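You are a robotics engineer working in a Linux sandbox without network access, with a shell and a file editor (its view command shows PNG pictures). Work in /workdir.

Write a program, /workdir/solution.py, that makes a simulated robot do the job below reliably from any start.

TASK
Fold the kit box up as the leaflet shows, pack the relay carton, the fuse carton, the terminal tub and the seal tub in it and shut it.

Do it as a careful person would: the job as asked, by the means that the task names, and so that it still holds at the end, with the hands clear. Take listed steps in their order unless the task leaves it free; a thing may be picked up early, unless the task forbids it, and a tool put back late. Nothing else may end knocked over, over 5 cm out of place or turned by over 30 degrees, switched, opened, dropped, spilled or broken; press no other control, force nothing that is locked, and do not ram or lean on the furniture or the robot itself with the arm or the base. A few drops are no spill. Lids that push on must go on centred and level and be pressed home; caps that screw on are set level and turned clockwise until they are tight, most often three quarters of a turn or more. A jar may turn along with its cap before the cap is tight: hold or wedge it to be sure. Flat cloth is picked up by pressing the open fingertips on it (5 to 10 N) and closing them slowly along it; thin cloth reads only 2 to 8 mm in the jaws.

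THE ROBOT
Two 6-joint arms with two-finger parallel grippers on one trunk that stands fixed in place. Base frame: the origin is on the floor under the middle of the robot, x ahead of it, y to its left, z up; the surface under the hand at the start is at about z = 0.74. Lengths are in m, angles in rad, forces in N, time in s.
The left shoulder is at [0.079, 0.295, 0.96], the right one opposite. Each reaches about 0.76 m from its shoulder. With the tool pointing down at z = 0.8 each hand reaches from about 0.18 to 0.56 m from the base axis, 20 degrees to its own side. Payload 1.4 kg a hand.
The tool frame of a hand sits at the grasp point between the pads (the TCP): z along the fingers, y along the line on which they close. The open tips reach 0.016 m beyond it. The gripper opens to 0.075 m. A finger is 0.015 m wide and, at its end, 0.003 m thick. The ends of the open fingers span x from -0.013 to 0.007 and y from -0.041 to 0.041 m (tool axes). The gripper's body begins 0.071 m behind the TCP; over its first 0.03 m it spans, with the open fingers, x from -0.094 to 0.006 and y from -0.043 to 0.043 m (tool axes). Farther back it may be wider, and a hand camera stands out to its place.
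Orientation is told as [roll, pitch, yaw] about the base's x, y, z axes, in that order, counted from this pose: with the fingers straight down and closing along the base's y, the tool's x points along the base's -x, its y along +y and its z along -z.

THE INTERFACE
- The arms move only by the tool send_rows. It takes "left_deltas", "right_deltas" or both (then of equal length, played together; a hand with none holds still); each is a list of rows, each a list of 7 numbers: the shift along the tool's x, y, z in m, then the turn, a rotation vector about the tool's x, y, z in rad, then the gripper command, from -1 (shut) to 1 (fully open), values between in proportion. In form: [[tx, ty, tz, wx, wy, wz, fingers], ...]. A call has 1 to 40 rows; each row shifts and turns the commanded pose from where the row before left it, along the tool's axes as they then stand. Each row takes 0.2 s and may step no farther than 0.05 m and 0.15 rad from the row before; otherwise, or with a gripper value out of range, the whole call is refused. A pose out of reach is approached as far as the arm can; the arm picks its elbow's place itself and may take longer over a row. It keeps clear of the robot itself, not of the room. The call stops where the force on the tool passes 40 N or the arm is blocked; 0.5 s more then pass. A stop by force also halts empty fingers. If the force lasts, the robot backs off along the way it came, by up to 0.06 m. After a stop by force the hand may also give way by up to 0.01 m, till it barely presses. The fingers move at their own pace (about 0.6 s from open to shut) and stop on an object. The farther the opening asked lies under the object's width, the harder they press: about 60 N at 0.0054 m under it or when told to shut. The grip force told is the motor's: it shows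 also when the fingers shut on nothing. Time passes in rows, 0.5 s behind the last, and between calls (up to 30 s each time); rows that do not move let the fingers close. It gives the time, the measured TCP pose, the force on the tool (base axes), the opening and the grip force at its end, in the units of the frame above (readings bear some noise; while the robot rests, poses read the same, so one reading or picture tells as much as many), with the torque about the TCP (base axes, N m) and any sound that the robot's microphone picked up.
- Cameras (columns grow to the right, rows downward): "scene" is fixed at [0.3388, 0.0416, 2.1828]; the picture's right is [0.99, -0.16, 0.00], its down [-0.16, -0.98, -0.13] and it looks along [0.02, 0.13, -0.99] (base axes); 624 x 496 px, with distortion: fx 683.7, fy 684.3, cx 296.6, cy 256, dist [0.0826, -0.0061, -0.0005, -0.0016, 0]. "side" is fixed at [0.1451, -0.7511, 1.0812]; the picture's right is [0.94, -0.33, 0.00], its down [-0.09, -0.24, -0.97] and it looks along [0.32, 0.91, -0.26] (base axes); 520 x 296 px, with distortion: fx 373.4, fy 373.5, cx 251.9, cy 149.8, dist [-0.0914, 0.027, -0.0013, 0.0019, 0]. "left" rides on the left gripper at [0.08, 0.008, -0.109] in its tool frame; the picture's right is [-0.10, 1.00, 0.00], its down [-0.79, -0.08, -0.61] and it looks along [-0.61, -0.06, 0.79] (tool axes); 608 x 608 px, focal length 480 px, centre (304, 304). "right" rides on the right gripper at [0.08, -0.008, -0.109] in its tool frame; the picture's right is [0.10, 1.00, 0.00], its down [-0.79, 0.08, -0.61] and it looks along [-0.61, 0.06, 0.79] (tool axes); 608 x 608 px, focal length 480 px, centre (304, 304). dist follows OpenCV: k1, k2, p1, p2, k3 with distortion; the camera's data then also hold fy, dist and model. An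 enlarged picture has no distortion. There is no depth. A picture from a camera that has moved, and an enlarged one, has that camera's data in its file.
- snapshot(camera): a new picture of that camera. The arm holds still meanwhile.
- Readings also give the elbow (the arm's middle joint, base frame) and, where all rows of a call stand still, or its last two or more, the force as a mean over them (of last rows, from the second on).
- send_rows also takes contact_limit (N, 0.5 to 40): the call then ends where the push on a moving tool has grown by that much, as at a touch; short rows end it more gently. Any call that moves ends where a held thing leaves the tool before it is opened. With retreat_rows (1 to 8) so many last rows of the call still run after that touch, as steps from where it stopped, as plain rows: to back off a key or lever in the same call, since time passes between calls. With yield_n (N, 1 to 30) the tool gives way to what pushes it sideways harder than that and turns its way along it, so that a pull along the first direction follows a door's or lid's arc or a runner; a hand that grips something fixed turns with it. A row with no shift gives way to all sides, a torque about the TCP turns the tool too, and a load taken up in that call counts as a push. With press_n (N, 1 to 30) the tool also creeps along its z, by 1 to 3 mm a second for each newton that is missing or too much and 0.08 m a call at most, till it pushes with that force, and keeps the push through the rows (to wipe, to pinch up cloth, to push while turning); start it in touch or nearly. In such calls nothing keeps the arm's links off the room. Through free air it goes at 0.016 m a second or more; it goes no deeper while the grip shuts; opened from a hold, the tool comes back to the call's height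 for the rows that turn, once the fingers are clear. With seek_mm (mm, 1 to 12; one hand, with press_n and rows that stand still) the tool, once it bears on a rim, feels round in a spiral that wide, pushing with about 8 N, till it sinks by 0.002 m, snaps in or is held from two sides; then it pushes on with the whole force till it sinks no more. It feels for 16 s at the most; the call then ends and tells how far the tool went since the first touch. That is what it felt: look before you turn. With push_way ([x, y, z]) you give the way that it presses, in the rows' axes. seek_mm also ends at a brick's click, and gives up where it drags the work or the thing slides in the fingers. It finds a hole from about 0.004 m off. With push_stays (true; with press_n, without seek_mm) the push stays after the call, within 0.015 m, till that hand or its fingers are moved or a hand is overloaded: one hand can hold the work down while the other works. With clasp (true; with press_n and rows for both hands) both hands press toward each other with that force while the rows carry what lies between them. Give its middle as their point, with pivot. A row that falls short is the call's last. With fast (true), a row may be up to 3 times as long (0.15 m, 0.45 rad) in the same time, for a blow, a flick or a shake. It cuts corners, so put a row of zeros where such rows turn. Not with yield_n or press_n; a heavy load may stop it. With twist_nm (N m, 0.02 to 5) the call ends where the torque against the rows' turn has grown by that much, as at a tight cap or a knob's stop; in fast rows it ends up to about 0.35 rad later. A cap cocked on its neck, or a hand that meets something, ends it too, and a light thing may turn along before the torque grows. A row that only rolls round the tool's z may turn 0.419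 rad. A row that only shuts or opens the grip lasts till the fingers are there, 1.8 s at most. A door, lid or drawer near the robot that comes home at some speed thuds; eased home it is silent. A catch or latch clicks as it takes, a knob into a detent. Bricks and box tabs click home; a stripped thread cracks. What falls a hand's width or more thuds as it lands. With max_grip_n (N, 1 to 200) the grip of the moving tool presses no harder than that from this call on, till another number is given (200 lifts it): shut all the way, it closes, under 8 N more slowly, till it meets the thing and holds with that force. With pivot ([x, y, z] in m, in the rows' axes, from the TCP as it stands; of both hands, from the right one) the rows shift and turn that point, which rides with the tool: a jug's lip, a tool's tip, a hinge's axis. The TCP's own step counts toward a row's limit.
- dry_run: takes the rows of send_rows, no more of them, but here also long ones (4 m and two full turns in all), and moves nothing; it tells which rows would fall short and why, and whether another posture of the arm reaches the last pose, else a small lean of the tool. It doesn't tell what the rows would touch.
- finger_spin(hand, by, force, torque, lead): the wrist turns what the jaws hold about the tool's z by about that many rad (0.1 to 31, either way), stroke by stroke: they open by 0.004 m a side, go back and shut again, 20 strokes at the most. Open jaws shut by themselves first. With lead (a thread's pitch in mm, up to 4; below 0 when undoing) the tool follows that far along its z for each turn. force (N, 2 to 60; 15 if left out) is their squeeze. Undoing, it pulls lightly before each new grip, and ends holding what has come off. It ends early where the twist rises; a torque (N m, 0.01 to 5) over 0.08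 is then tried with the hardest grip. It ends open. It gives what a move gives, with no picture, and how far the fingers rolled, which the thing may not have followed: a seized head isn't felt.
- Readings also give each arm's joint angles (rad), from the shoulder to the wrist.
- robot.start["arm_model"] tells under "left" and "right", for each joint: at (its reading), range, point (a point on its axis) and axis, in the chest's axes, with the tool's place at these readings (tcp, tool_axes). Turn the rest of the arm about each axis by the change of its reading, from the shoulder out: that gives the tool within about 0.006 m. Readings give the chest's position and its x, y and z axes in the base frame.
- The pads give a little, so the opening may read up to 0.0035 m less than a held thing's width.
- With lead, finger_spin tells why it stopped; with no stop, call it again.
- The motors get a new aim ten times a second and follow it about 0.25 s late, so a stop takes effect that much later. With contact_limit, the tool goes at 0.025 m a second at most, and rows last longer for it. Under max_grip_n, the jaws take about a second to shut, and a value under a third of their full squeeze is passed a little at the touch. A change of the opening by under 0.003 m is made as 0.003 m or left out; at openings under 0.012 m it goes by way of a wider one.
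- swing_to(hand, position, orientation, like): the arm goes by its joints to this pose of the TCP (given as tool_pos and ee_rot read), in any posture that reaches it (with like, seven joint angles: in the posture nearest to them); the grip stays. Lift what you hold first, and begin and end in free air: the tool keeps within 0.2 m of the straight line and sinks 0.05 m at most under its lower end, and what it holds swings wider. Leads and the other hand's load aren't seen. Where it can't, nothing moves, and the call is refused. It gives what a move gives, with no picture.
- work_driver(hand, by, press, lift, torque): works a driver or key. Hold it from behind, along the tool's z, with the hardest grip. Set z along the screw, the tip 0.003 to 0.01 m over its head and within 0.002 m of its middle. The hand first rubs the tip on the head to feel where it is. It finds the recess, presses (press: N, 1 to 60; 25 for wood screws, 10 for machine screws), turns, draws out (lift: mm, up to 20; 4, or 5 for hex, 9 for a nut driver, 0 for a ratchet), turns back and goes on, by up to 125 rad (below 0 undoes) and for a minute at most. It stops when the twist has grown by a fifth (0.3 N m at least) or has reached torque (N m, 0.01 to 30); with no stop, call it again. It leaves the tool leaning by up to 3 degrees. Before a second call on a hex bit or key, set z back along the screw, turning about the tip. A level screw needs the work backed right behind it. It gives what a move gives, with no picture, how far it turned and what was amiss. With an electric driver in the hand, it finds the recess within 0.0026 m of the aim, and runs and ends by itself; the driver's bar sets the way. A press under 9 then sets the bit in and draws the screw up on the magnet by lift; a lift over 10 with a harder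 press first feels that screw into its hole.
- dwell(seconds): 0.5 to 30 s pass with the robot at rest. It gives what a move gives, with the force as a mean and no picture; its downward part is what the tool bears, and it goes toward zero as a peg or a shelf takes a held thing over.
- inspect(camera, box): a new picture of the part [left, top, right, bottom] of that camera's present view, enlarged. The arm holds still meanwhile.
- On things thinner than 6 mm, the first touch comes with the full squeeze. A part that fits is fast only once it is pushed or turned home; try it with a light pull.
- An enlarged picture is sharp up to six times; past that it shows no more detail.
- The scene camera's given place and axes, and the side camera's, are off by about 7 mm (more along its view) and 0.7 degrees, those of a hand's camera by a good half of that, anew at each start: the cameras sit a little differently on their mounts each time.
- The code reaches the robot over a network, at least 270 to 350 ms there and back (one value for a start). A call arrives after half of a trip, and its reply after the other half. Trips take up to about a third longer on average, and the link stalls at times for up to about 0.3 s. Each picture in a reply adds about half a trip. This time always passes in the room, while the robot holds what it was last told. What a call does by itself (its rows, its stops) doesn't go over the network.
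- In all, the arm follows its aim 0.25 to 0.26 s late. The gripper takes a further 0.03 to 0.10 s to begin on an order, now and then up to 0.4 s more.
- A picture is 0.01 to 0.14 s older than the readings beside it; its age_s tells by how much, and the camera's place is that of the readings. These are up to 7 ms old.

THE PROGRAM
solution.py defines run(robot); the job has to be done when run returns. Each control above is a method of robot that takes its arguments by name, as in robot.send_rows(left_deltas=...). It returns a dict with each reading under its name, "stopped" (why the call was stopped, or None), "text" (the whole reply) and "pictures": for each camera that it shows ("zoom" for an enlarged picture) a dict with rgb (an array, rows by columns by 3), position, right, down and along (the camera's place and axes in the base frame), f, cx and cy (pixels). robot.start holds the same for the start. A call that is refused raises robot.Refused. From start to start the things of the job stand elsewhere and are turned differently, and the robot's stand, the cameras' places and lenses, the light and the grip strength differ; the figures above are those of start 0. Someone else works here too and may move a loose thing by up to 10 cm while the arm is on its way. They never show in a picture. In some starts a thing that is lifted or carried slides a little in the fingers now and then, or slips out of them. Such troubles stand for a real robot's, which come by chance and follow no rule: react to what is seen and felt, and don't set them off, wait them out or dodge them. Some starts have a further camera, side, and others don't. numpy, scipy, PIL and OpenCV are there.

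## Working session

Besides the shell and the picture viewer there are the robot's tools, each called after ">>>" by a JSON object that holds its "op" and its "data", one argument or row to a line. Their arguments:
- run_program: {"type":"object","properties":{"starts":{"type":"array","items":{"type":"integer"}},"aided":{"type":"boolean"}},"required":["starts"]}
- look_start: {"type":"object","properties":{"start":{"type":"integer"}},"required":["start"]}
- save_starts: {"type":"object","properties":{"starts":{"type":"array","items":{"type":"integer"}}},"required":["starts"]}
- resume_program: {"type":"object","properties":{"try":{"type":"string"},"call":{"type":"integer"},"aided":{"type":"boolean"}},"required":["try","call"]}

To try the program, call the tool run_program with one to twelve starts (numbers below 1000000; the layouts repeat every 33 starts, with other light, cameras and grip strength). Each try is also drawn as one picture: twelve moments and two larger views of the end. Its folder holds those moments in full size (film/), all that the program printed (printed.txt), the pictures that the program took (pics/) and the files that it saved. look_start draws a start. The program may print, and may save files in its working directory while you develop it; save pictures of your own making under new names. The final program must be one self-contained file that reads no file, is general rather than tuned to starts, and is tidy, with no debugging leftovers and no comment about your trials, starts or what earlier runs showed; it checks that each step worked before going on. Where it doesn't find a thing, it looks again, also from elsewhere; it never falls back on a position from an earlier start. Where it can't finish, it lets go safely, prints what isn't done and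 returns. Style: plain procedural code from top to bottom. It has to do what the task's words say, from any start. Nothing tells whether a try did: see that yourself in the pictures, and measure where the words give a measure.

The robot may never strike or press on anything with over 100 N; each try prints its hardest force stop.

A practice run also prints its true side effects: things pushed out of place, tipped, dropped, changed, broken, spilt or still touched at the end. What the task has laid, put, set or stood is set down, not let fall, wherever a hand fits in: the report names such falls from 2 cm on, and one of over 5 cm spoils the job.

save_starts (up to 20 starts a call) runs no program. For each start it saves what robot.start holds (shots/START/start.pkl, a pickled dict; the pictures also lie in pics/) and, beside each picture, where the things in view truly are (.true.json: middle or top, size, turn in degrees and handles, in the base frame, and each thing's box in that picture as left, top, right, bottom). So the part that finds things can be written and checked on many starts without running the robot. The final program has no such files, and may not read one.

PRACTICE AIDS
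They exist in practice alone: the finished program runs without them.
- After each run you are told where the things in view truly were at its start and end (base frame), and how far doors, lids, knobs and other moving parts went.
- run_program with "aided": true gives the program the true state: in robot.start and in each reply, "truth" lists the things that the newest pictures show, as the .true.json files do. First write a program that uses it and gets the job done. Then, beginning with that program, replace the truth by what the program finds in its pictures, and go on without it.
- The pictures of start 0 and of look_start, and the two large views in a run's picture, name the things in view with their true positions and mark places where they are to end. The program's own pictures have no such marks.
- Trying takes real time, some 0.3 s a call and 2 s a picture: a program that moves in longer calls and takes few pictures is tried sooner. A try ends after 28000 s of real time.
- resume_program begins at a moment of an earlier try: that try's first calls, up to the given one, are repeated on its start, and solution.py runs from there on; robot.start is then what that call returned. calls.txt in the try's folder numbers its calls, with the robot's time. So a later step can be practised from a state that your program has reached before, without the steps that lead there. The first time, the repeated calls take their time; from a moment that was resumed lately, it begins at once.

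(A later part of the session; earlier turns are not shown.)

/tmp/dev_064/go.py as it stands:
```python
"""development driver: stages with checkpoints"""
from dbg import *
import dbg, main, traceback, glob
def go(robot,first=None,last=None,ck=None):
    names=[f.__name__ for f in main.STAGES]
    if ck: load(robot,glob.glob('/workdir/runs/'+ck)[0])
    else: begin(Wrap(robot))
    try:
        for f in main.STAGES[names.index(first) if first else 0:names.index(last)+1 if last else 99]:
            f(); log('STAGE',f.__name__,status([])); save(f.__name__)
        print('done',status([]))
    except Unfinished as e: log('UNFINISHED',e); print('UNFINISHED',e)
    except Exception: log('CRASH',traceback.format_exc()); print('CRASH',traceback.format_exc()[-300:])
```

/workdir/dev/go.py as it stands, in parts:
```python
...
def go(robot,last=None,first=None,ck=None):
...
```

```bash
cd /workdir; python tools/reh.py "
import main
for n,a in dict(rside=90,lside=90,rfe=90,lfe=90,rbe=84,lbe=84,front=90,top=84,inner=95,back=48,lid=20).items(): expect(n,a,1)
main.fold_lid(); main.close_box()" 0.385 0 -92
cat > solution.py <<'E'
import sys; sys.path.insert(0,'/workdir/dev')
from go import *
def run(robot): go(robot)
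E
```

```text
hold_floor     j 0.65 l4@0 gap 68 nose/body@0 x 37 fore z 58 body card 9 finger/lside@0
take_lid       j 0.62 r4@0 gap 96 nose/finger@2 x 87 fore z 118 cam card -1 finger/flap@1
lift_hand      j 0.65 r4@1 gap 56 nose/finger@1 x 82 fore z 58 body card 9 finger/lside@0
fold_wings_and_flap j 0.53 l4@0 gap 112 body/finger@0 x 183 fore z 139 body 
twist_wing     j 0.38 l5@1 gap 39 body/nose@8 x 255 cam z 48 cam card -2 finger/lwing@0
lay_wing_over  j 0.38 l5@1 gap 104 CMD finger/finger@1 x 402 finger z 48 cam card -0 finger/lid@2
hand_over_flap j 0.32 r4@0 gap 88 finger/finger@1 x 190 fore z 88 cam card 5 finger/flap@2
fold_flap      j 0.41 r4@11 gap 35 nose/body@1 x 82 fore z 92 body card -2 finger/flap@0
stand_by       j 0.71 l4@0 gap 80 finger/body@0 x 84 fore z 127 body 
travel         j 0.29 l4@3 gap 300 body/body@0 x -66 fore z 155 body 
shut_lid       j 0.62 r3@0 gap 34 finger/body@0 x 199 finger z 36 body card -11 nose/lid@0
```

>>> {"op": "run_program", "data": {
  "starts": [0,1,3,4,6,9,13,16],
  "aided": true
}}

```text
start 0: the program ran to its end; ended at 1227 s after 510 calls; force stops 0; side effects: none; picture: runs/068_start0/film.png
truly, at the start (base frame, m): kit box middle [0.438, 0.017, 0.741], turned -58.0 degrees; relay carton middle [0.48, 0.281, 0.755], turned 88.0 degrees; kit box inside top [0.44, 0.018, 0.743], turned -58.0 degrees; fuse carton middle [0.291, 0.241, 0.75], turned 20.0 degrees; terminal tub middle [0.332, -0.215, 0.753], turned -144.0 degrees; seal tub middle [0.605, -0.096, 0.751], turned 133.0 degrees; kit box inner wall middle [0.321, -0.055, 0.741], turned to 0.0 degrees (shut 90.0, open 0.0); kit box wall top middle [0.342, -0.042, 0.741], turned to -0.0 degrees (shut 90.0, open 0.0);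 kit box front wall middle [0.363, -0.029, 0.741], turned to -0.0 degrees (shut 90.0, open 0.0); kit box left side middle [0.382, 0.109, 0.741], turned to 0.0 degrees (shut 90.0, open 0.0); kit box right front ear middle [0.418, -0.122, 0.741], turned to -0.0 degrees (shut 90.0, open 0.0); kit box left back ear middle [0.456, 0.155, 0.741], turned to 0.0 degrees (shut 90.0, open 0.0); kit box left front ear middle [0.305, 0.062, 0.741], turned to -0.0 degrees (shut 90.0, open 0.0); kit box right side middle [0.495, -0.075, 0.741], turned to 0.0 degrees (shut 90.0, open 0.0); kit box left lid wing middle [0.535, 0.192, 0.741], turned to 0.0 degrees (shut 90.0, open 0.0); kit box back wall middle [0.514, 0.063, 0.741], turned to -0.0 degrees (shut 90.0, open 0.0)
truly, at the end (base frame, m): kit box middle [0.392, 0.002, 0.741], turned -93.0 degrees; relay carton middle [0.419, 0.037, 0.758], turned 89.0 degrees; kit box inside top [0.394, 0.002, 0.743], turned -93.0 degrees; fuse carton middle [0.372, 0.038, 0.753], turned -93.0 degrees; terminal tub middle [0.414, -0.047, 0.756], turned 117.0 degrees; seal tub middle [0.37, -0.021, 0.754], turned -64.0 degrees; kit box right front ear middle [0.326, -0.055, 0.763], turned to 89.5 degrees (shut 90.0, open 0.0); kit box left front ear middle [0.332, 0.064, 0.763], turned to 89.6 degrees (shut 90.0, open 0.0); kit box right side middle [0.388, -0.085, 0.763], turned to 88.9 degrees (shut 90.0, open 0.0); kit box right lid wing middle [0.392, -0.081, 0.77], turned to 87.7 degrees (shut 90.0, open 0.0); kit box left side middle [0.397, 0.088, 0.763], turned to 90.9 degrees (shut 90.0, open 0.0); kit box left lid wing middle [0.401, 0.083, 0.77], turned to 90.7 degrees (shut 90.0, open 0.0); kit box wall top middle [0.329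, 0.005, 0.785], turned to 80.4 degrees (shut 90.0, open 0.0); kit box front wall middle [0.326, 0.005, 0.763], turned to 89.4 degrees (shut 90.0, open 0.0); kit box lid flap middle [0.337, 0.005, 0.77], turned to 87.5 degrees (shut 90.0, open 0.0); kit box inner wall middle [0.333, 0.005, 0.764], turned to 98.5 degrees (shut 90.0, open 0.0)
truly, parts that move: kit box inner wall turns from 90 (shut) to 0 (open) degrees: 0 at the start, 0 to 110.8 on the way, 98.5 at the end; kit box wall top turns from 90 (shut) to 0 (open) degrees: -0 at the start, -0 to 98.4 on the way, 80.4 at the end; kit box front wall turns from 90 (shut) to 0 (open) degrees: -0 at the start, -0 to 91 on the way, 89.4 at the end; kit box left side turns from 90 (shut) to 0 (open) degrees: 0 at the start, 0 to 145.2 on the way, 90.9 at the end; kit box right front ear turns from 90 (shut) to 0 (open) degrees: -0 at the start, -27.2 to 144.2 on the way, 89.5 at the end; kit box left back ear turns from 90 (shut) to 0 (open) degrees: 0 at the start, -25.8 to 150.3 on the way, 89.4 at the end; kit box left front ear turns from 90 (shut) to 0 (open) degrees: -0 at the start, -25.9 to 141.3 on the way, 89.6 at the end; kit box right side turns from 90 (shut) to 0 (open) degrees: 0 at the start, 0 to 145.7 on the way, 88.9 at the end
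done  | rside=89 lside=91 rfe=90 lfe=90 front=89 top=80 inner=98 rwing=88 lwing=91 flap=88 (392 2 741 y-93 t0)

start 1: the program ran to its end; ended at 552 s after 230 calls; force stops 0; side effects: none; picture: runs/068_start1/film.png
truly, at the start (base frame, m): kit box middle [0.365, -0.138, 0.741], turned -94.0 degrees; relay carton middle [0.379, 0.165, 0.755], turned 36.0 degrees; kit box inside top [0.367, -0.138, 0.743], turned -94.0 degrees; fuse carton middle [0.418, 0.097, 0.75], turned 164.0 degrees; terminal tub middle [0.453, -0.335, 0.753], turned -108.0 degrees; seal tub middle [0.36, -0.313, 0.751], turned 23.0 degrees; kit box right side middle [0.358, -0.246, 0.741], turned to 0.0 degrees (shut 90.0, open 0.0); kit box right front ear middle [0.268, -0.24, 0.741], turned to -0.0 degrees (shut 90.0, open 0.0); kit box right back ear middle [0.446, -0.251, 0.741], turned to 0.0 degrees (shut 90.0, open 0.0); kit box front wall middle [0.277, -0.132, 0.741], turned to -0.0 degrees (shut 90.0, open 0.0); kit box right lid wing middle [0.533, -0.247, 0.741], turned to 0.0 degrees (shut 90.0, open 0.0); kit box back wall middle [0.453, -0.144, 0.741], turned to -0.0 degrees (shut 90.0, open 0.0); kit box wall top middle [0.252, -0.131, 0.741], turned to -0.0 degrees (shut 90.0, open 0.0); kit box inner wall middle [0.228, -0.129, 0.741], turned to 0.0 degrees (shut 90.0, open 0.0); kit box lid middle [0.536, -0.149, 0.741], turned to -0.0 degrees (shut 90.0, open 0.0); kit box left side middle [0.372, -0.03, 0.741], turned to 0.0 degrees (shut 90.0, open 0.0)
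truly, at the end (base frame, m): kit box middle [0.381, -0.132, 0.742], turned -101.0 degrees; relay carton middle [0.408, 0.246, 0.755], turned -10.0 degrees; kit box inside top [0.382, -0.133, 0.743], turned -101.0 degrees; fuse carton middle [0.441, 0.317, 0.75], turned -178.0 degrees; terminal tub middle [0.446, -0.471, 0.753], turned 33.0 degrees; seal tub middle [0.354, -0.542, 0.751], turned 70.0 degrees; kit box right front ear middle [0.275, -0.206, 0.763], turned to -9.5 degrees (shut 90.0, open 0.0); kit box right side middle [0.364, -0.219, 0.763], turned to 85.6 degrees (shut 90.0, open 0.0); kit box inner wall middle [0.246, -0.106, 0.742], turned to -0.0 degrees (shut 90.0, open 0.0); kit box wall top middle [0.27, -0.111, 0.742], turned to -0.0 degrees (shut 90.0, open 0.0); kit box front wall middle [0.294, -0.116, 0.742], turned to 0.0 degrees (shut 90.0, open 0.0); kit box right back ear middle [0.449, -0.239, 0.763], turned to -9.5 degrees (shut 90.0, open 0.0); kit box back wall middle [0.467, -0.149, 0.742], turned to 0.0 degrees (shut 90.0, open 0.0); kit box left front ear middle [0.313, -0.009, 0.742], turned to 0.1 degrees (shut 90.0, open 0.0); kit box right lid wing middle [0.533, -0.262, 0.742], turned to 0.0 degrees (shut 90.0, open 0.0); kit box left side middle [0.401, -0.026, 0.742], turned to 0.0 degrees (shut 90.0, open 0.0)
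truly, parts that move: kit box right side turns from 90 (shut) to 0 (open) degrees: 0 at the start, 0 to 143.9 on the way, 85.6 at the end; kit box right front ear turns from 90 (shut) to 0 (open) degrees: -0 at the start, -22.3 to -0 on the way, -9.5 at the end; kit box right back ear turns from 90 (shut) to 0 (open) degrees: 0 at the start, -22.3 to 0 on the way, -9.5 at the end; kit box front wall turns from 90 (shut) to 0 (open) degrees: -0 at the start, -0 to -0 on the way, 0 at the end; kit box right lid wing turns from 90 (shut) to 0 (open) degrees: 0 at the start, 0 to 0 on the way, 0 at the end; kit box back wall turns from 90 (shut) to 0 (open) degrees: -0 at the start, -0.3 to -0 on the way, 0 at the end; kit box wall top turns from 90 (shut) to 0 (open) degrees: -0 at the start, -0 to -0 on the way, -0 at the end; kit box inner wall turns from 90 (shut) to 0 (open) degrees: 0 at the start, 0 to 0 on the way, -0 at the end
UNFINISHED raising the left wall did not work

start 3: the program ran to its end; ended at 1236 s after 503 calls; force stops 0; side effects: none; picture: runs/068_start3/film.png
truly, at the start (base frame, m): kit box middle [0.423, -0.036, 0.741], turned -80.0 degrees; relay carton middle [0.474, 0.204, 0.755], turned 44.0 degrees; kit box inside top [0.425, -0.035, 0.743], turned -80.0 degrees; fuse carton middle [0.354, 0.131, 0.75], turned 147.0 degrees; terminal tub middle [0.435, -0.233, 0.753], turned -59.0 degrees; seal tub middle [0.307, -0.234, 0.751], turned -17.0 degrees; kit box left front ear middle [0.315, 0.055, 0.741], turned to -0.0 degrees (shut 90.0, open 0.0); kit box left side middle [0.404, 0.071, 0.741], turned to 0.0 degrees (shut 90.0, open 0.0); kit box right front ear middle [0.353, -0.158, 0.741], turned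 to -0.0 degrees (shut 90.0, open 0.0); kit box inner wall middle [0.287, -0.059, 0.741], turned to 0.0 degrees (shut 90.0, open 0.0); kit box wall top middle [0.312, -0.055, 0.741], turned to -0.0 degrees (shut 90.0, open 0.0); kit box front wall middle [0.336, -0.051, 0.741], turned to -0.0 degrees (shut 90.0, open 0.0); kit box left back ear middle [0.491, 0.086, 0.741], turned to 0.0 degrees (shut 90.0, open 0.0); kit box right side middle [0.442, -0.142, 0.741], turned to 0.0 degrees (shut 90.0, open 0.0); kit box back wall middle [0.51, -0.021, 0.741], turned to -0.0 degrees (shut 90.0, open 0.0); kit box right back ear middle [0.528, -0.127, 0.741], turned to 0.0 degrees (shut 90.0, open 0.0)
truly, at the end (base frame, m): kit box middle [0.351, 0.037, 0.741], turned -85.0 degrees; relay carton middle [0.37, 0.075, 0.758], turned -85.0 degrees; kit box inside top [0.353, 0.037, 0.743], turned -85.0 degrees; fuse carton middle [0.324, 0.07, 0.753], turned 95.0 degrees; terminal tub middle [0.376, -0.006, 0.756], turned -138.0 degrees; seal tub middle [0.33, 0.016, 0.754], turned -116.0 degrees; kit box left front ear middle [0.283, 0.09, 0.762], turned to 89.6 degrees (shut 90.0, open 0.0); kit box left side middle [0.344, 0.122, 0.763], turned to 91.7 degrees (shut 90.0, open 0.0); kit box left lid wing middle [0.446, 0.13, 0.839], turned to 80.2 degrees (shut 90.0, open 0.0); kit box wall top middle [0.288, 0.031, 0.785], turned to 79.7 degrees (shut 90.0, open 0.0); kit box front wall middle [0.285, 0.031, 0.763], turned to 89.4 degrees (shut 90.0, open 0.0); kit box inner wall middle [0.292, 0.032, 0.765], turned to 99.2 degrees (shut 90.0, open 0.0); kit box left back ear middle [0.409, 0.103, 0.762], turned to 90.0 degrees (shut 90.0, open 0.0); kit box right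 front ear middle [0.293, -0.028, 0.764], turned to 89.5 degrees (shut 90.0, open 0.0); kit box right side middle [0.359, -0.05, 0.763], turned to 88.6 degrees (shut 90.0, open 0.0); kit box lid flap middle [0.474, 0.047, 0.9], turned to 70.9 degrees (shut 90.0, open 0.0)
truly, parts that move: kit box left front ear turns from 90 (shut) to 0 (open) degrees: -0 at the start, -23.7 to 145.7 on the way, 89.6 at the end; kit box left side turns from 90 (shut) to 0 (open) degrees: 0 at the start, 0 to 144.5 on the way, 91.7 at the end; kit box right front ear turns from 90 (shut) to 0 (open) degrees: -0 at the start, -25.9 to 146 on the way, 89.5 at the end; kit box inner wall turns from 90 (shut) to 0 (open) degrees: 0 at the start, 0 to 110.9 on the way, 99.2 at the end; kit box wall top turns from 90 (shut) to 0 (open) degrees: -0 at the start, -0 to 98.4 on the way, 79.7 at the end; kit box front wall turns from 90 (shut) to 0 (open) degrees: -0 at the start, -0 to 91 on the way, 89.4 at the end; kit box left back ear turns from 90 (shut) to 0 (open) degrees: 0 at the start, -23.7 to 151.6 on the way, 90 at the end; kit box right side turns from 90 (shut) to 0 (open) degrees: 0 at the start, 0 to 145.2 on the way, 88.6 at the end
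UNFINISHED the box could not be made out

start 4: the program ran to its end; ended at 1415 s after 580 calls; force stops 0; side effects: none; picture: runs/068_start4/film.png
truly, at the start (base frame, m): kit box middle [0.365, -0.086, 0.741], turned -95.0 degrees; relay carton middle [0.383, 0.11, 0.755], turned 104.0 degrees; kit box inside top [0.367, -0.086, 0.743], turned -95.0 degrees; fuse carton middle [0.391, 0.245, 0.75], turned 31.0 degrees; terminal tub middle [0.304, -0.295, 0.753], turned 93.0 degrees; seal tub middle [0.492, -0.377, 0.751], turned -161.0 degrees; kit box left front ear middle [0.286, 0.03, 0.741], turned to -0.0 degrees (shut 90.0, open 0.0); kit box right side middle [0.355, -0.193, 0.741], turned to 0.0 degrees (shut 90.0, open 0.0); kit box left side middle [0.375, 0.022, 0.741], turned to 0.0 degrees (shut 90.0, open 0.0); kit box right back ear middle [0.442, -0.201, 0.741], turned to 0.0 degrees (shut 90.0, open 0.0); kit box wall top middle [0.253, -0.075, 0.741], turned to -0.0 degrees (shut 90.0, open 0.0); kit box front wall middle [0.277, -0.077, 0.741], turned to -0.0 degrees (shut 90.0, open 0.0); kit box inner wall middle [0.228, -0.073, 0.741], turned to -0.0 degrees (shut 90.0, open 0.0); kit box right front ear middle [0.265, -0.185, 0.741], turned to -0.0 degrees (shut 90.0, open 0.0); kit box right lid wing middle [0.529, -0.2, 0.741], turned to 0.0 degrees (shut 90.0, open 0.0); kit box left back ear middle [0.463, 0.013, 0.741], turned to 0.0 degrees (shut 90.0, open 0.0)
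truly, at the end (base frame, m): kit box middle [0.285, 0.056, 0.741], turned -153.0 degrees; relay carton middle [0.33, 0.056, 0.758], turned 31.0 degrees; kit box inside top [0.286, 0.055, 0.743], turned -153.0 degrees; fuse carton middle [0.309, 0.099, 0.753], turned -154.0 degrees; terminal tub middle [0.245, 0.013, 0.756], turned -49.0 degrees; seal tub middle [0.251, 0.061, 0.754], turned 46.0 degrees; kit box right lid wing middle [0.258, -0.072, 0.839], turned to 85.9 degrees (shut 90.0, open 0.0); kit box lid flap middle [0.342, -0.054, 0.901], turned to 66.6 degrees (shut 90.0, open 0.0); kit box wall top middle [0.256, 0.113, 0.785], turned to 80.0 degrees (shut 90.0, open 0.0); kit box lid middle [0.338, -0.047, 0.831], turned to 22.3 degrees (shut 90.0, open 0.0); kit box front wall middle [0.255, 0.116, 0.763], turned to 89.4 degrees (shut 90.0, open 0.0); kit box left front ear middle [0.309, 0.14, 0.763], turned to 89.5 degrees (shut 90.0, open 0.0); kit box inner wall middle [0.258, 0.11, 0.765], turned to 98.9 degrees (shut 90.0, open 0.0); kit box right back ear middle [0.259, -0.028, 0.762], turned to 89.7 degrees (shut 90.0, open 0.0); kit box right front ear middle [0.204, 0.086, 0.762], turned to 89.6 degrees (shut 90.0, open 0.0); kit box right side middle [0.209, 0.017, 0.763], turned to 91.7 degrees (shut 90.0, open 0.0)
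truly, parts that move: kit box left front ear turns from 90 (shut) to 0 (open) degrees: -0 at the start, -23.4 to 141.9 on the way, 89.5 at the end; kit box right side turns from 90 (shut) to 0 (open) degrees: 0 at the start, 0 to 140.8 on the way, 91.7 at the end; kit box left side turns from 90 (shut) to 0 (open) degrees: 0 at the start, 0 to 144.3 on the way, 89.7 at the end; kit box right back ear turns from 90 (shut) to 0 (open) degrees: 0 at the start, -13.4 to 151.2 on the way, 89.7 at the end; kit box wall top turns from 90 (shut) to 0 (open) degrees: -0 at the start, -0 to 98.4 on the way, 80 at the end; kit box front wall turns from 90 (shut) to 0 (open) degrees: -0 at the start, -0 to 91.9 on the way, 89.4 at the end; kit box inner wall turns from 90 (shut) to 0 (open) degrees: -0 at the start, -0 to 110.4 on the way, 98.9 at the end; kit box right front ear turns from 90 (shut) to 0 (open) degrees: -0 at the start, -13.5 to 144.9 on the way, 89.6 at the end
UNFINISHED shutting the lid did not work

start 6: the program ran to its end; ended at 1297 s after 566 calls; force stops 0; side effects: none; picture: runs/068_start6/film.png
truly, at the start (base frame, m): kit box middle [0.479, -0.029, 0.741], turned 4.0 degrees; relay carton middle [0.337, 0.228, 0.755], turned 158.0 degrees; kit box inside top [0.479, -0.027, 0.743], turned 4.0 degrees; fuse carton middle [0.478, 0.318, 0.75], turned 13.0 degrees; terminal tub middle [0.305, -0.255, 0.753], turned -67.0 degrees; seal tub middle [0.629, -0.216, 0.751], turned -70.0 degrees; kit box left lid wing middle [0.37, 0.138, 0.741], turned to 0.0 degrees (shut 90.0, open 0.0); kit box left back ear middle [0.366, 0.051, 0.741], turned to 0.0 degrees (shut 90.0, open 0.0); kit box left front ear middle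 [0.377, -0.126, 0.741], turned to -0.0 degrees (shut 90.0, open 0.0); kit box lid middle [0.468, 0.142, 0.741], turned to -0.0 degrees (shut 90.0, open 0.0); kit box left side middle [0.371, -0.036, 0.741], turned to 0.0 degrees (shut 90.0, open 0.0); kit box back wall middle [0.473, 0.059, 0.741], turned to -0.0 degrees (shut 90.0, open 0.0); kit box lid flap middle [0.463, 0.22, 0.741], turned to 0.0 degrees (shut 90.0, open 0.0); kit box front wall middle [0.485, -0.117, 0.741], turned to -0.0 degrees (shut 90.0, open 0.0); kit box wall top middle [0.486, -0.142, 0.741], turned to -0.0 degrees (shut 90.0, open 0.0); kit box inner wall middle [0.488, -0.166, 0.741], turned to 0.0 degrees (shut 90.0, open 0.0)
truly, at the end (base frame, m): kit box middle [0.395, 0.006, 0.741], turned -92.0 degrees; relay carton middle [0.422, 0.044, 0.758], turned 88.0 degrees; kit box inside top [0.397, 0.006, 0.743], turned -92.0 degrees; fuse carton middle [0.376, 0.045, 0.753], turned -92.0 degrees; terminal tub middle [0.414, -0.044, 0.756], turned -142.0 degrees; seal tub middle [0.371, -0.015, 0.754], turned 120.0 degrees; kit box left front ear middle [0.334, 0.068, 0.763], turned to 89.6 degrees (shut 90.0, open 0.0); kit box right front ear middle [0.329, -0.051, 0.763], turned to 89.5 degrees (shut 90.0, open 0.0); kit box right side middle [0.392, -0.08, 0.763], turned to 89.6 degrees (shut 90.0, open 0.0); kit box left side middle [0.398, 0.093, 0.763], turned to 90.4 degrees (shut 90.0, open 0.0); kit box right lid wing middle [0.397, -0.076, 0.766], turned to 89.1 degrees (shut 90.0, open 0.0); kit box left lid wing middle [0.403, 0.089, 0.766], turned to 87.8 degrees (shut 90.0, open 0.0); kit box wall top middle [0.332, 0.009, 0.785], turned to 80.4 degrees (shut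 90.0, open 0.0); kit box front wall middle [0.328, 0.009, 0.763], turned to 89.4 degrees (shut 90.0, open 0.0); kit box inner wall middle [0.335, 0.009, 0.764], turned to 98.5 degrees (shut 90.0, open 0.0); kit box lid flap middle [0.34, 0.008, 0.762], turned to 84.5 degrees (shut 90.0, open 0.0)
truly, parts that move: kit box left lid wing turns from 90 (shut) to 0 (open) degrees: 0 at the start, 0 to 150.5 on the way, 87.8 at the end; kit box left back ear turns from 90 (shut) to 0 (open) degrees: 0 at the start, -16.7 to 151.9 on the way, 89.4 at the end; kit box left front ear turns from 90 (shut) to 0 (open) degrees: -0 at the start, -16.7 to 145.7 on the way, 89.6 at the end; kit box lid turns from 90 (shut) to 0 (open) degrees: -0 at the start, -0 to 95.1 on the way, 95.1 at the end; kit box left side turns from 90 (shut) to 0 (open) degrees: 0 at the start, -0.2 to 142 on the way, 90.4 at the end; kit box back wall turns from 90 (shut) to 0 (open) degrees: -0 at the start, -0.5 to 90.6 on the way, 87.2 at the end; kit box lid flap turns from 90 (shut) to 0 (open) degrees: 0 at the start, -1.4 to 116.5 on the way, 84.5 at the end; kit box front wall turns from 90 (shut) to 0 (open) degrees: -0 at the start, -0.1 to 92 on the way, 89.4 at the end
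done  | rside=90 lside=90 rfe=90 lfe=90 front=89 top=80 inner=98 rwing=89 lwing=88 flap=84 (395 6 741 y-92 t0)

start 9: the program ran to its end; ended at 1346 s after 565 calls; force stops 0; side effects: none; picture: runs/068_start9/film.png
truly, at the start (base frame, m): kit box middle [0.389, -0.026, 0.741], turned 170.0 degrees; relay carton middle [0.49, 0.198, 0.755], turned -10.0 degrees; kit box inside top [0.388, -0.028, 0.743], turned 170.0 degrees; fuse carton middle [0.403, 0.29, 0.75], turned 152.0 degrees; terminal tub middle [0.491, -0.348, 0.753], turned -97.0 degrees; seal tub middle [0.296, -0.348, 0.751], turned 108.0 degrees; kit box right front ear middle [0.299, 0.082, 0.741], turned to -0.0 degrees (shut 90.0, open 0.0); kit box lid middle [0.358, -0.195, 0.741], turned to -0.0 degrees (shut 90.0, open 0.0); kit box lid flap middle [0.344, -0.272, 0.741], turned to 0.0 degrees (shut 90.0, open 0.0); kit box right lid wing middle [0.261, -0.18, 0.741], turned to 0.0 degrees (shut 90.0, open 0.0); kit box wall top middle [0.409, 0.085, 0.741], turned to -0.0 degrees (shut 90.0, open 0.0); kit box inner wall middle [0.413, 0.109, 0.741], turned to 0.0 degrees (shut 90.0, open 0.0); kit box front wall middle [0.404, 0.06, 0.741], turned to -0.0 degrees (shut 90.0, open 0.0); kit box back wall middle [0.373, -0.113, 0.741], turned to -0.0 degrees (shut 90.0, open 0.0); kit box right side middle [0.282, -0.007, 0.741], turned to 0.0 degrees (shut 90.0, open 0.0); kit box left lid wing middle [0.454, -0.215, 0.741], turned to 0.0 degrees (shut 90.0, open 0.0)
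truly, at the end (base frame, m): kit box middle [0.305, 0.036, 0.741], turned -138.0 degrees; relay carton middle [0.35, 0.045, 0.758], turned -137.0 degrees; kit box inside top [0.306, 0.035, 0.743], turned -138.0 degrees; fuse carton middle [0.318, 0.079, 0.753], turned 40.0 degrees; terminal tub middle [0.281, -0.012, 0.756], turned 129.0 degrees; seal tub middle [0.273, 0.034, 0.754], turned -32.0 degrees; kit box right lid wing middle [0.311, -0.095, 0.84], turned to 82.8 degrees (shut 90.0, open 0.0); kit box left front ear middle [0.306, 0.123, 0.763], turned to 89.6 degrees (shut 90.0, open 0.0); kit box wall top middle [0.263, 0.083, 0.785], turned to 79.3 degrees (shut 90.0, open 0.0); kit box front wall middle [0.26, 0.086, 0.763], turned to 89.4 degrees (shut 90.0, open 0.0); kit box lid flap middle [0.386, -0.053, 0.9], turned to 74.3 degrees (shut 90.0, open 0.0); kit box inner wall middle [0.265, 0.08, 0.765], turned to 99.5 degrees (shut 90.0, open 0.0); kit box right back ear middle [0.303, -0.053, 0.762], turned to 88.0 degrees (shut 90.0, open 0.0); kit box lid middle [0.383, -0.049, 0.832], turned to 22.5 degrees (shut 90.0, open 0.0); kit box right side middle [0.242, -0.022, 0.763], turned to 91.4 degrees (shut 90.0, open 0.0); kit box right front ear middle [0.219, 0.044, 0.762], turned to 89.6 degrees (shut 90.0, open 0.0)
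truly, parts that move: kit box right front ear turns from 90 (shut) to 0 (open) degrees: -0 at the start, -27.7 to 140.3 on the way, 89.6 at the end; kit box lid turns from 90 (shut) to 0 (open) degrees: -0 at the start, -0 to 43.2 on the way, 22.5 at the end; kit box lid flap turns from 90 (shut) to 0 (open) degrees: 0 at the start, -1.7 to 131.9 on the way, 74.3 at the end; kit box right lid wing turns from 90 (shut) to 0 (open) degrees: 0 at the start, -0.1 to 143.3 on the way, 82.8 at the end; kit box wall top turns from 90 (shut) to 0 (open) degrees: -0 at the start, -0 to 97.8 on the way, 79.3 at the end; kit box inner wall turns from 90 (shut) to 0 (open) degrees: 0 at the start, 0 to 110.6 on the way, 99.5 at the end; kit box front wall turns from 90 (shut) to 0 (open) degrees: -0 at the start, -0 to 91.7 on the way, 89.4 at the end; kit box back wall turns from 90 (shut) to 0 (open) degrees: -0 at the start, -0.4 to 90.6 on the way, 48.6 at the end
UNFINISHED shutting the lid did not work

start 13: the program ran to its end; ended at 1353 s after 560 calls; force stops 0; side effects: none; picture: runs/068_start13/film.png
truly, at the start (base frame, m): kit box middle [0.466, -0.166, 0.741], turned 33.0 degrees; relay carton middle [0.527, 0.093, 0.755], turned 128.0 degrees; kit box inside top [0.465, -0.165, 0.743], turned 33.0 degrees; fuse carton middle [0.441, 0.222, 0.75], turned -175.0 degrees; terminal tub middle [0.442, -0.395, 0.753], turned -168.0 degrees; seal tub middle [0.375, -0.433, 0.751], turned -33.0 degrees; kit box left side middle [0.375, -0.226, 0.741], turned to 0.0 degrees (shut 90.0, open 0.0); kit box left back ear middle [0.327, -0.152, 0.741], turned to 0.0 degrees (shut 90.0, open 0.0); kit box left front ear middle [0.425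, -0.301, 0.741], turned to -0.0 degrees (shut 90.0, open 0.0); kit box left lid wing middle [0.288, -0.075, 0.741], turned to 0.0 degrees (shut 90.0, open 0.0); kit box back wall middle [0.417, -0.092, 0.741], turned to -0.0 degrees (shut 90.0, open 0.0); kit box front wall middle [0.514, -0.24, 0.741], turned to -0.0 degrees (shut 90.0, open 0.0); kit box wall top middle [0.528, -0.261, 0.741], turned to -0.0 degrees (shut 90.0, open 0.0); kit box lid middle [0.371, -0.023, 0.741], turned to -0.0 degrees (shut 90.0, open 0.0); kit box inner wall middle [0.541, -0.281, 0.741], turned to 0.0 degrees (shut 90.0, open 0.0); kit box right side middle [0.556, -0.107, 0.741], turned to 0.0 degrees (shut 90.0, open 0.0)
truly, at the end (base frame, m): kit box middle [0.306, 0.034, 0.741], turned -132.0 degrees; relay carton middle [0.354, 0.045, 0.758], turned 50.0 degrees; kit box inside top [0.307, 0.033, 0.743], turned -132.0 degrees; fuse carton middle [0.317, 0.073, 0.753], turned 47.0 degrees; terminal tub middle [0.298, -0.024, 0.756], turned 71.0 degrees; seal tub middle [0.276, 0.028, 0.754], turned -147.0 degrees; kit box left front ear middle [0.297, 0.12, 0.762], turned to 89.6 degrees (shut 90.0, open 0.0); kit box right lid wing middle [0.322, -0.092, 0.84], turned to 83.1 degrees (shut 90.0, open 0.0); kit box wall top middle [0.258, 0.076, 0.785], turned to 79.9 degrees (shut 90.0, open 0.0); kit box front wall middle [0.256, 0.078, 0.763], turned to 89.4 degrees (shut 90.0, open 0.0); kit box inner wall middle [0.261, 0.074, 0.765], turned to 99.0 degrees (shut 90.0, open 0.0); kit box left side middle [0.363, 0.098, 0.763], turned to 91.7 degrees (shut 90.0, open 0.0); kit box right front ear middle [0.218, 0.031, 0.764], turned to 89.5 degrees (shut 90.0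, open 0.0); kit box right back ear middle [0.312, -0.055, 0.763], turned to 89.5 degrees (shut 90.0, open 0.0); kit box right side middle [0.248, -0.031, 0.763], turned to 88.7 degrees (shut 90.0, open 0.0); kit box lid flap middle [0.39, -0.04, 0.902], turned to 72.4 degrees (shut 90.0, open 0.0)
truly, parts that move: kit box left side turns from 90 (shut) to 0 (open) degrees: 0 at the start, -0.1 to 145.7 on the way, 91.7 at the end; kit box left back ear turns from 90 (shut) to 0 (open) degrees: 0 at the start, -27.1 to 148.3 on the way, 88.4 at the end; kit box left front ear turns from 90 (shut) to 0 (open) degrees: -0 at the start, -27.1 to 141.2 on the way, 89.6 at the end; kit box left lid wing turns from 90 (shut) to 0 (open) degrees: 0 at the start, 0 to 149.6 on the way, 83.5 at the end; kit box back wall turns from 90 (shut) to 0 (open) degrees: -0 at the start, -0.6 to 90.6 on the way, 49.5 at the end; kit box front wall turns from 90 (shut) to 0 (open) degrees: -0 at the start, -0 to 92.1 on the way, 89.4 at the end; kit box wall top turns from 90 (shut) to 0 (open) degrees: -0 at the start, -0 to 98.3 on the way, 79.9 at the end; kit box lid turns from 90 (shut) to 0 (open) degrees: -0 at the start, -0 to 49.2 on the way, 25.4 at the end
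UNFINISHED shutting the lid did not work

start 16: the program ran to its end; ended at 1464 s after 617 calls; force stops 1, the hardest at 40 N; side effects: kit relay on the floor; kit fuses on the floor; kit terminals on the floor; kit seals on the floor; picture: runs/068_start16/film.png
truly, at the start (base frame, m): kit box middle [0.447, -0.102, 0.741], turned -82.0 degrees; relay carton middle [0.556, 0.115, 0.755], turned 125.0 degrees; kit box inside top [0.449, -0.102, 0.743], turned -82.0 degrees; fuse carton middle [0.442, 0.126, 0.75], turned -156.0 degrees; terminal tub middle [0.388, -0.416, 0.753], turned 151.0 degrees; seal tub middle [0.458, -0.302, 0.751], turned 13.0 degrees; kit box right front ear middle [0.372, -0.221, 0.741], turned to -0.0 degrees (shut 90.0, open 0.0); kit box right side middle [0.461, -0.209, 0.741], turned to 0.0 degrees (shut 90.0, open 0.0); kit box front wall middle [0.359, -0.113, 0.741], turned to -0.0 degrees (shut 90.0, open 0.0); kit box wall top middle [0.335, -0.117, 0.741], turned to -0.0 degrees (shut 90.0, open 0.0); kit box right back ear middle [0.548, -0.197, 0.741], turned to 0.0 degrees (shut 90.0, open 0.0); kit box inner wall middle [0.31, -0.12, 0.741], turned to -0.0 degrees (shut 90.0, open 0.0); kit box back wall middle [0.534, -0.09, 0.741], turned to -0.0 degrees (shut 90.0, open 0.0); kit box right lid wing middle [0.632, -0.176, 0.741], turned to 0.0 degrees (shut 90.0, open 0.0); kit box left front ear middle [0.343, -0.007, 0.741], turned to -0.0 degrees (shut 90.0, open 0.0); kit box left side middle [0.433, 0.005, 0.741], turned to 0.0 degrees (shut 90.0, open 0.0)
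truly, at the end (base frame, m): kit box middle [0.784, -0.14, 0.074], turned 16.0 degrees; relay carton middle [1.098, -0.112, 0.017], turned 51.0 degrees; fuse carton middle [0.722, -0.182, 0.01], turned 107.0 degrees; terminal tub middle [1.259, 0.334, 0.013], turned 148.0 degrees; seal tub middle [2.942, -0.627, 0.018], turned 159.0 degrees
truly, parts that move: kit box right front ear turns from 90 (shut) to 0 (open) degrees: -0 at the start, -22.8 to 141.9 on the way, 89.6 at the end; kit box right side turns from 90 (shut) to 0 (open) degrees: 0 at the start, 0 to 144.1 on the way, 91.7 at the end; kit box front wall turns from 90 (shut) to 0 (open) degrees: -0 at the start, -0 to 91.6 on the way, 89.4 at the end; kit box wall top turns from 90 (shut) to 0 (open) degrees: -0 at the start, -0 to 98.1 on the way, 80.6 at the end; kit box right back ear turns from 90 (shut) to 0 (open) degrees: 0 at the start, -22.8 to 151.2 on the way, 88.9 at the end; kit box inner wall turns from 90 (shut) to 0 (open) degrees: -0 at the start, -0 to 110.2 on the way, 98.3 at the end; kit box back wall turns from 90 (shut) to 0 (open) degrees: -0 at the start, -2.9 to 90.6 on the way, 61 at the end; kit box right lid wing turns from 90 (shut) to 0 (open) degrees: 0 at the start, 0 to 140.4 on the way, 81.2 at the end
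UNFINISHED the box could not be made out
```

```bash
cd /workdir
DROP='rside|lside|rfe|lfe|rbe|lbe|front|top|inner'; for s in 0 3 4 6 9 13 16; do echo "== $s"; awk '/STAGE stand_lid/{f=1} f; /STAGE fold_lid/{f=0}' runs/068_start$s/log.txt | grep -E "look scene|wait|STAGE fold" | sed -E "s/  */ /g; s/\b($DROP)=[-0-9~\/?]+ ?//g" | cut -c1-170; done
```

```text
== 0
[334] wait | back=60 lid=27 rwing=2 lwing=154 (381 1 742 y-92 t0) t813 real 1266
[336] look scene True fit 0.92 n336 r40 c0 box [384.5 0.4] -91.3 (381 2 742 y-92 t0) back=59/60 lid=30/27 lwing=90/91
[353] wait | back=56 lid=31 rwing=66 lwing=91 (393 6 742 y-90 t0) t868 real 1418
[355] look scene True fit 0.91 n356 r32 c0 box [394.4 2.1] -90.1 (390 4 742 y-90 t0) back=58/58 lid=29/30 rwing=65/63 lwing=91/91
[361] wait | back=57 lid=30 rwing=153 lwing=91 (390 5 742 y-90 t0) t889 real 1469
[363] look scene True fit 0.80 n342 r5 c0 box [394.2 2.4] -90.1 (390 4 742 y-90 t0) back=58/58 lid=29/30 rwing=89/88 lwing=91/91
[372] wait | lid=18 rwing=88 flap=121 (391 4 741 y-90 t0) t924 real 1536
[380] look scene True fit 0.88 n444 r20 c0 box [393.7 1.7] -89.9 (391 3 741 y-90 t0) back=40/? lid=22/? rwing=89/88 lwing=91/91 flap=70/?
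[380] STAGE fold_lid | rwing=88 lwing=91 (391 3 741 y-90 t0)
== 3
[330] wait | back=58 lid=28 rwing=2 lwing=155 (386 -7 742 y-90 t0) t796 real 1240
[332] look scene True fit 0.93 n311 r30 c0 box [386.7 -1.8] -90.4 (385 -6 742 y-90 t0) back=60/59 lid=28/28 lwing=92/84
[350] wait | back=58 lid=28 rwing=146 lwing=84 (389 -1 741 y-90 t0) t852 real 1383
[352] look scene True fit 0.90 n225 r30 c0 box [389. 2.4] -90.3 (388 -3 741 y-90 t0) back=59/58 lid=28/28 rwing=87/86 lwing=92/84
[361] wait | back=24 lid=21 rwing=86 flap=116 (387 -3 741 y-90 t0) t889 real 1465
[369] look scene True fit 0.91 n389 r20 c0 box [387.5 1.7] -90.3 (387 -3 741 y-90 t0) back=43/? lid=23/? rwing=88/86 lwing=91/84 flap=71/?
[369] STAGE fold_lid | rwing=86 lwing=84 (387 -3 741 y-90 t0)
== 4
[367] wait | back=60 lid=27 rwing=1 lwing=158 flap=1 (379 -7 742 y-91 t0) t881 real 1376
[369] look scene True fit 0.53 n271 r5 c0 box [383.7 -8.4] -91.2 (379 -7 742 y-91 t0) back=59/60 lid=29/27 lwing=98/93
[386] wait | back=59 lid=28 rwing=151 lwing=93 (385 -5 741 y-91 t0) t935 real 1521
[388] look scene True fit 0.92 n312 r30 c0 box [389.2 -9.2] -90.9 (384 -6 742 y-91 t0) back=59/59 lid=29/28 rwing=92/89 lwing=95/93
[397] wait | lid=31 rwing=87 flap=113 (385 -6 741 y-90 t0) t973 real 1600
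[405] look scene True fit 0.89 n407 r20 c0 box [389.3 -10.1] -90.6 (385 -6 741 y-90 t0) back=41/? lid=21/? rwing=93/87 lwing=95/93 flap=67/?
[405] STAGE fold_lid | rwing=87 lwing=93 (385 -6 741 y-90 t0)
== 6
[417] wait | back=58 lid=28 rwing=2 lwing=150 (393 2 742 y-91 t0) t954 real 1435
[419] look scene True fit 0.94 n264 r30 c0 box [385.8 -0. ] -91.5 (392 4 742 y-91 t0) back=58/59 lid=29/28 lwing=86/88
[435] wait | back=58 lid=28 rwing=154 lwing=88 (395 8 741 y-91 t0) t1006 real 1565
[437] look scene True fit 0.95 n266 r30 c0 box [389.2 3.5] -91.5 (395 7 742 y-91 t0) back=58/58 lid=30/29 rwing=90/90 lwing=86/88
[446] wait | back=25 lid=21 rwing=90 flap=116 (395 7 741 y-91 t0) t1043 real 1646
[454] look scene True fit 0.92 n359 r20 c0 box [388.6 3. ] -91.2 (395 7 741 y-91 t0) back=43/? lid=24/? rwing=90/90 lwing=87/88 flap=70/?
[454] STAGE fold_lid | rwing=90 lwing=88 (395 7 741 y-91 t0)
== 9
[371] wait | back=59 lid=28 rwing=1 lwing=148 (385 -8 742 y-91 t0) t875 real 1346
[373] look scene True fit 0.90 n373 r35 c0 box [383.2 -10.9] -91.4 (385 -8 742 y-91 t0) back=61/59 lid=27/28 lwing=92/87
[390] wait | back=58 lid=29 rwing=143 lwing=87 (392 -4 741 y-91 t0) t930 real 1493
[392] look scene True fit 0.90 n377 r32 c0 box [388.4 -8.8] -91.3 (391 -6 742 y-91 t0) back=60/58 lid=27/28 rwing=84/84 lwing=91/87
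[401] wait | back=24 lid=19 rwing=84 flap=119 (390 -6 741 y-91 t0) t967 real 1565
[409] look scene True fit 0.85 n417 r20 c0 box [388.1 -9.7] -90.9 (390 -6 742 y-91 t0) back=40/? lid=25/? rwing=85/84 lwing=87/87 flap=72/?
[409] STAGE fold_lid | rwing=84 lwing=87 (390 -6 742 y-91 t0)
== 13
[347] wait | back=59 lid=28 rwing=2 lwing=150 (387 -10 742 y-91 t0) t841 real 1301
[349] look scene True fit 0.86 n354 r32 c0 box [389.2 -0.9] -90.9 (387 -10 742 y-91 t0) back=60/59 lid=28/28 lwing=92/88
[367] wait | back=58 lid=29 rwing=142 lwing=88 (394 -6 741 y-91 t0) t897 real 1448
[369] look scene True fit 0.86 n346 r31 c0 box [395. 3.1] -90.5 (393 -6 742 y-91 t0) back=59/58 lid=28/29 rwing=86/83 lwing=93/88
[378] wait | back=23 lid=18 rwing=83 flap=120 (393 -7 741 y-91 t0) t934 real 1525
[386] look scene True fit 0.83 n422 r20 c0 box [395.3 2.2] -90.4 (394 -7 741 y-91 t0) back=42/? lid=22/? rwing=86/83 lwing=92/88 flap=72/?
[386] STAGE fold_lid | rwing=83 lwing=88 (394 -7 741 y-91 t0)
== 16
[429] wait | back=59 lid=28 rwing=1 lwing=155 (399 -3 742 y-91 t0) t1008 real 1501
[431] look scene True fit 0.90 n381 r12 c0 box [386.4 -9.5] -91.4 (399 -2 742 y-91 t0) back=60/59 lid=28/28 lwing=91/91
[449] wait | back=59 lid=28 rwing=140 lwing=91 (409 3 742 y-91 t0) t1062 real 1648
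[451] look scene True fit 0.92 n385 r34 c0 box [394.8 -6. ] -90.9 (408 1 742 y-90 t0) back=60/59 lid=28/29 rwing=83/82 lwing=92/91
[460] wait | lid=19 rwing=82 flap=120 (408 0 741 y-90 t0) t1099 real 1728
[468] look scene True fit 0.89 n453 r20 c0 box [395.5 -7.1] -90.3 (408 0 742 y-90 t0) back=42/? lid=22/? rwing=83/82 lwing=92/91 flap=72/?
[468] STAGE fold_lid | rwing=82 lwing=91 (408 0 742 y-90 t0)
```

```bash
cd /workdir; DROP='rside|lside|rfe|lfe|rbe|lbe|front|top|inner'; for s in 0 3 4; do echo "== $s"; awk '/STAGE pack_all/{f=1} f' runs/068_start$s/log.txt | grep -v "CHECKPOINT\|travel\|lift_hand\|stand_by" | head -19 | sed -E "s/  */ /g; s/\[ /[/g; s/ \]/]/g; s/\.( |\])/\1/g; s/([0-9])\.[0-9]([] ])/\1\2/g; s/\b($DROP)=[-0-9~\/?]+ ?//g" | cut -c1-200; done
```

```text
== 0
[479] STAGE pack_all | rwing=88 lwing=91 (391 3 741 y-90 t0)
[479] BEGIN shutting the lid | rwing=88 lwing=91 (391 3 741 y-90 t0) t1141 real 1781
[482] shut_lid L[-46 -60 58] e[-1 2 -1] F[0 0 2] w35 R[60 157 80] e[0 2 -4] F[2 -8 1] w0 | lid=19 rwing=88 flap=71 (391 3 741 y-90 t0)
[483] look left True fit 0.93 n391 r5 c0 [-0 -0 1] box [393 1] -89 (391 3 741 y-90 t0) back=41/? lid=21/19 rwing=89/88 lwing=91/? flap=72/71
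[484] shut_lid L[-45 -61 30] e[-0 1 -1] F[-1 0 2] w35 | lid=19 rwing=88 flap=71 (391 3 741 y-90 t0)
[486] shut_lid R[63 48 104] e[3 1 -11] F[0 5 -1] w0 | lid=29 rwing=88 flap=71 (391 4 742 y-90 t0)
[488] shut_lid L[-45 -112 58] e[-0 3 -1] F[3 3 -2] w30 | back=87 lid=29 rwing=88 flap=71 (391 4 741 y-90 t0)
[489] shut_lid R[66 10 76] e[6 5 -11] F[0 4 0] w0 | lid=64 rwing=88 flap=71 (389 2 741 y-92 t0)
[491] settle R[60 4 87] e[0 -0 -1] F[0 1 -1] w0 | lid=59 rwing=88 flap=71 (389 2 741 y-92 t0)
[492] shut_lid L[-19 -34 100] e[0 1 -1] F[-2 -3 1] w44 | lid=58 rwing=88 lwing=91 flap=71 (389 2 741 y-92 t0)
[493] shut_lid L[-20 -40 84] e[-0 0 -2] F[3 3 2] w44 | lid=64 rwing=88 lwing=91 flap=73 (389 2 741 y-92 t0)
[494] shut_lid R[-1 97 3] e[6 9 -6] F[3 -6 2] w0 | back=91 lid=64 lwing=91 flap=73 (389 2 741 y-92 t0)
[495] shut_lid R[-2 90 3] e[5 15 -6] F[-1 4 -1] w0 | back=91 lid=64 lwing=91 flap=73 (389 2 741 y-92 t0)
[496] shut_lid L[-21 -34 58] e[-1 7 2] F[-1 -1 3] w29 R[-1 77 3] e[6 2 -7] F[1 -1 1] w0 | back=87 lid=83 lwing=91 flap=108 (393 2 741 y-93 t0)
[497] shut_lid L[-21 -39 48] e[-1 7 1] F[-1 -2 8] w32 R[-2 78 3] e[5 3 -6] F[0 4 -1] w0 | back=87 lid=92 lwing=91 flap=88 (392 2 741 y-93 t0)
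[498] wait | back=87 lid=92 lwing=91 flap=88 (392 2 741 y-93 t0) t1199 real 1849
[499] shut_lid L[-20 -35 84] e[-0 1 -3] F[0 0 -2] w32 R[64 93 48] e[4 1 -11] F[-1 2 -1] w0 | back=87 lid=92 rwing=88 lwing=91 flap=88 (392 2 741 y-93 t0)
[502] shut_lid L[-129 -18 84] e[0 1 -0] F[3 2 0] w75 | lid=92 rwing=88 lwing=91 (392 2 741 y-93 t0)
[503] look left True fit 0.45 n245 r7 c111 [-0 -0 -0] box [393 1] -89 (392 2 741 y-93 t0) back=85/? lid=95/92 rwing=89/88 lwing=90/91 flap=86/?
== 3
[463] STAGE pack_all | rwing=86 lwing=84 (387 -3 741 y-90 t0)
[463] BEGIN shutting the lid | rwing=86 lwing=84 (387 -3 741 y-90 t0) t1085 real 1692
[466] shut_lid L[-46 -64 60] e[-1 -1 0] F[0 1 1] w35 R[59 149 88] e[-0 -0 -1] F[0 -5 3] w0 | lid=21 rwing=86 flap=68 (387 -2 741 y-89 t0)
[467] look left True fit 0.90 n386 r5 c0 [0 2 -0] box [388 2] -89 (387 -2 741 y-89 t0) back=43/? lid=23/21 rwing=88/86 lwing=94/? flap=71/68
[468] shut_lid L[-46 -64 32] e[-1 -1 0] F[0 1 2] w35 | lid=21 rwing=86 flap=68 (387 -2 741 y-89 t0)
[470] shut_lid R[59 45 113] e[-0 -2 -3] F[-1 5 -1] w0 | lid=30 rwing=86 flap=68 (386 -2 741 y-89 t0)
[472] shut_lid L[-45 -116 62] e[-0 -1 2] F[3 2 -1] w30 | back=84 lid=30 rwing=86 flap=68 (386 -2 741 y-89 t0)
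[473] shut_lid R[58 17 96] e[-1 12 8] F[0 6 3] w0 | back=91 lid=43 rwing=86 flap=68 (384 -3 741 y-91 t0)
[476] settle R[57 14 94] e[-2 9 6] F[1 7 7] w0 | back=91 lid=43 rwing=86 flap=68 (384 -3 741 y-91 t0)
[477] shut_lid L[-26 -55 111] e[-6 -19 9] F[-2 -3 8] w46 | lid=44 rwing=86 lwing=81 flap=122 (384 -3 741 y-91 t0)
[478] shut_lid L[-25 -56 87] e[-5 -15 0] F[4 2 4] w43 | lid=44 rwing=86 lwing=80 flap=122 (384 -3 741 y-91 t0)
[479] shut_lid R[-8 91 14] e[-0 3 4] F[1 -2 2] w0 | back=61 lid=26 rwing=86 (367 34 741 y-79 t0)
[480] shut_lid R[-7 76 7] e[0 1 -2] F[-1 6 -2] w0 | back=68 lid=26 rwing=86 flap=71 (364 35 741 y-80 t0)
[481] shut_lid L[-22 -25 66] e[-2 16 10] F[0 1 1] w29 R[-6 56 5] e[1 -18 -4] F[1 -1 -1] w0 | back=66 lid=23 rwing=86 (351 37 741 y-85 t0)
[482] shut_lid L[-34 -60 30] e[-14 -13 -15] F[-2 -4 0] w32 R[-10 65 6] e[-2 -10 -3] F[0 2 -2] w0 | back=62 rwing=86 (351 37 741 y-85 t0)
[483] wait | back=62 lid=23 (351 37 741 y-85 t0) t1144 real 1786
[484] shut_lid L[-20 -37 86] e[-0 -0 -1] F[0 0 -1] w32 R[60 91 56] e[0 -1 -3] F[0 3 -2] w0 | back=49 lid=23 rwing=86 (351 37 741 y-85 t0)
[487] shut_lid L[-129 -22 85] e[0 -2 0] F[2 4 -1] w75 | back=49 lid=23 lwing=80 flap=71 (351 37 741 y-85 t0)
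[488] look left False fit 0.74 n506 r39 c19718 [0 0 0] box [388 2] -89 (351 37 741 y-85 t0) back=88/49 lid=92/23 rwing=88/? lwing=94/80 flap=86/71
== 4
[485] STAGE pack_all | rwing=87 (385 -6 741 y-90 t0)
[485] BEGIN shutting the lid | rwing=87 (385 -6 741 y-90 t0) t1148 real 1808
[488] shut_lid L[-47 -61 57] e[-2 1 -2] F[-1 0 1] w35 R[63 155 76] e[3 -0 -7] F[2 -5 2] w0 | lid=22 rwing=87 flap=66 (385 -6 741 y-90 t0)
[489] look left True fit 0.92 n397 r5 c0 [-0 0 0] box [389 -9] -90 (385 -6 741 y-90 t0) back=39/? lid=23/22 rwing=99/87 lwing=94/? flap=64/66
[490] shut_lid L[-46 -62 30] e[-1 0 -1] F[0 1 2] w35 | lid=22 rwing=87 flap=66 (385 -6 741 y-90 t0)
[492] shut_lid R[64 48 104] e[4 1 -12] F[0 5 -1] w0 | lid=30 rwing=87 flap=66 (385 -6 742 y-90 t0)
[494] shut_lid L[-46 -114 59] e[-1 0 -0] F[3 3 -1] w30 | back=86 lid=30 rwing=87 flap=66 (384 -6 741 y-90 t0)
[495] shut_lid R[64 26 88] e[4 21 0] F[0 3 3] w0 | back=91 lid=43 rwing=87 flap=66 (381 -8 741 y-92 t0)
[498] settle R[59 6 87] e[-0 1 -0] F[0 -2 1] w0 | back=78 lid=30 rwing=87 flap=66 (339 -5 741 y-112 t0)
[499] shut_lid L[-22 -41 104] e[-2 -5 2] F[-1 -1 3] w44 | back=64 lid=28 rwing=87 lwing=93 flap=107 (332 5 741 y-117 t0)
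[500] shut_lid L[-26 -43 83] e[-6 -3 -3] F[2 2 2] w44 | back=64 lid=28 rwing=87 lwing=93 flap=109 (332 5 741 y-117 t0)
[501] shut_lid R[2 93 2] e[10 5 -7] F[2 -6 3] w0 | back=46 lid=22 lwing=93 (332 5 741 y-117 t0)
[502] shut_lid R[-0 91 2] e[8 16 -7] F[0 7 0] w0 | back=48 lid=22 lwing=93 (332 5 741 y-117 t0)
[503] shut_lid L[-22 -23 66] e[-2 19 10] F[0 0 3] w32 R[-1 60 2] e[6 -14 -7] F[1 0 2] w0 | back=60 lid=23 lwing=93 (332 5 741 y-118 t0)
[504] shut_lid L[-33 -56 31] e[-13 -9 -15] F[-1 -3 1] w32 R[-3 66 3] e[5 -9 -6] F[1 -1 1] w0 | back=58 lid=23 lwing=93 (332 6 741 y-117 t0)
[505] wait | back=58 lid=23 lwing=93 (332 6 741 y-117 t0) t1208 real 1876
[506] shut_lid L[-22 -38 85] e[-2 -0 -2] F[0 0 -3] w32 R[63 92 52] e[3 0 -7] F[-1 4 -2] w0 | back=47 lid=22 rwing=87 flap=67 (334 8 741 y-116 t0)
[509] shut_lid L[-132 -19 84] e[-2 0 -0] F[1 3 0] w75 | lid=22 rwing=87 lwing=93 (334 8 741 y-116 t0)
[510] look left True fit 0.77 n354 r40 c0 [13 -3 0] box [352 9] -113 (334 8 741 y-116 t0) back=49/? lid=25/22 rwing=99/87 lwing=94/93 flap=86/?
```

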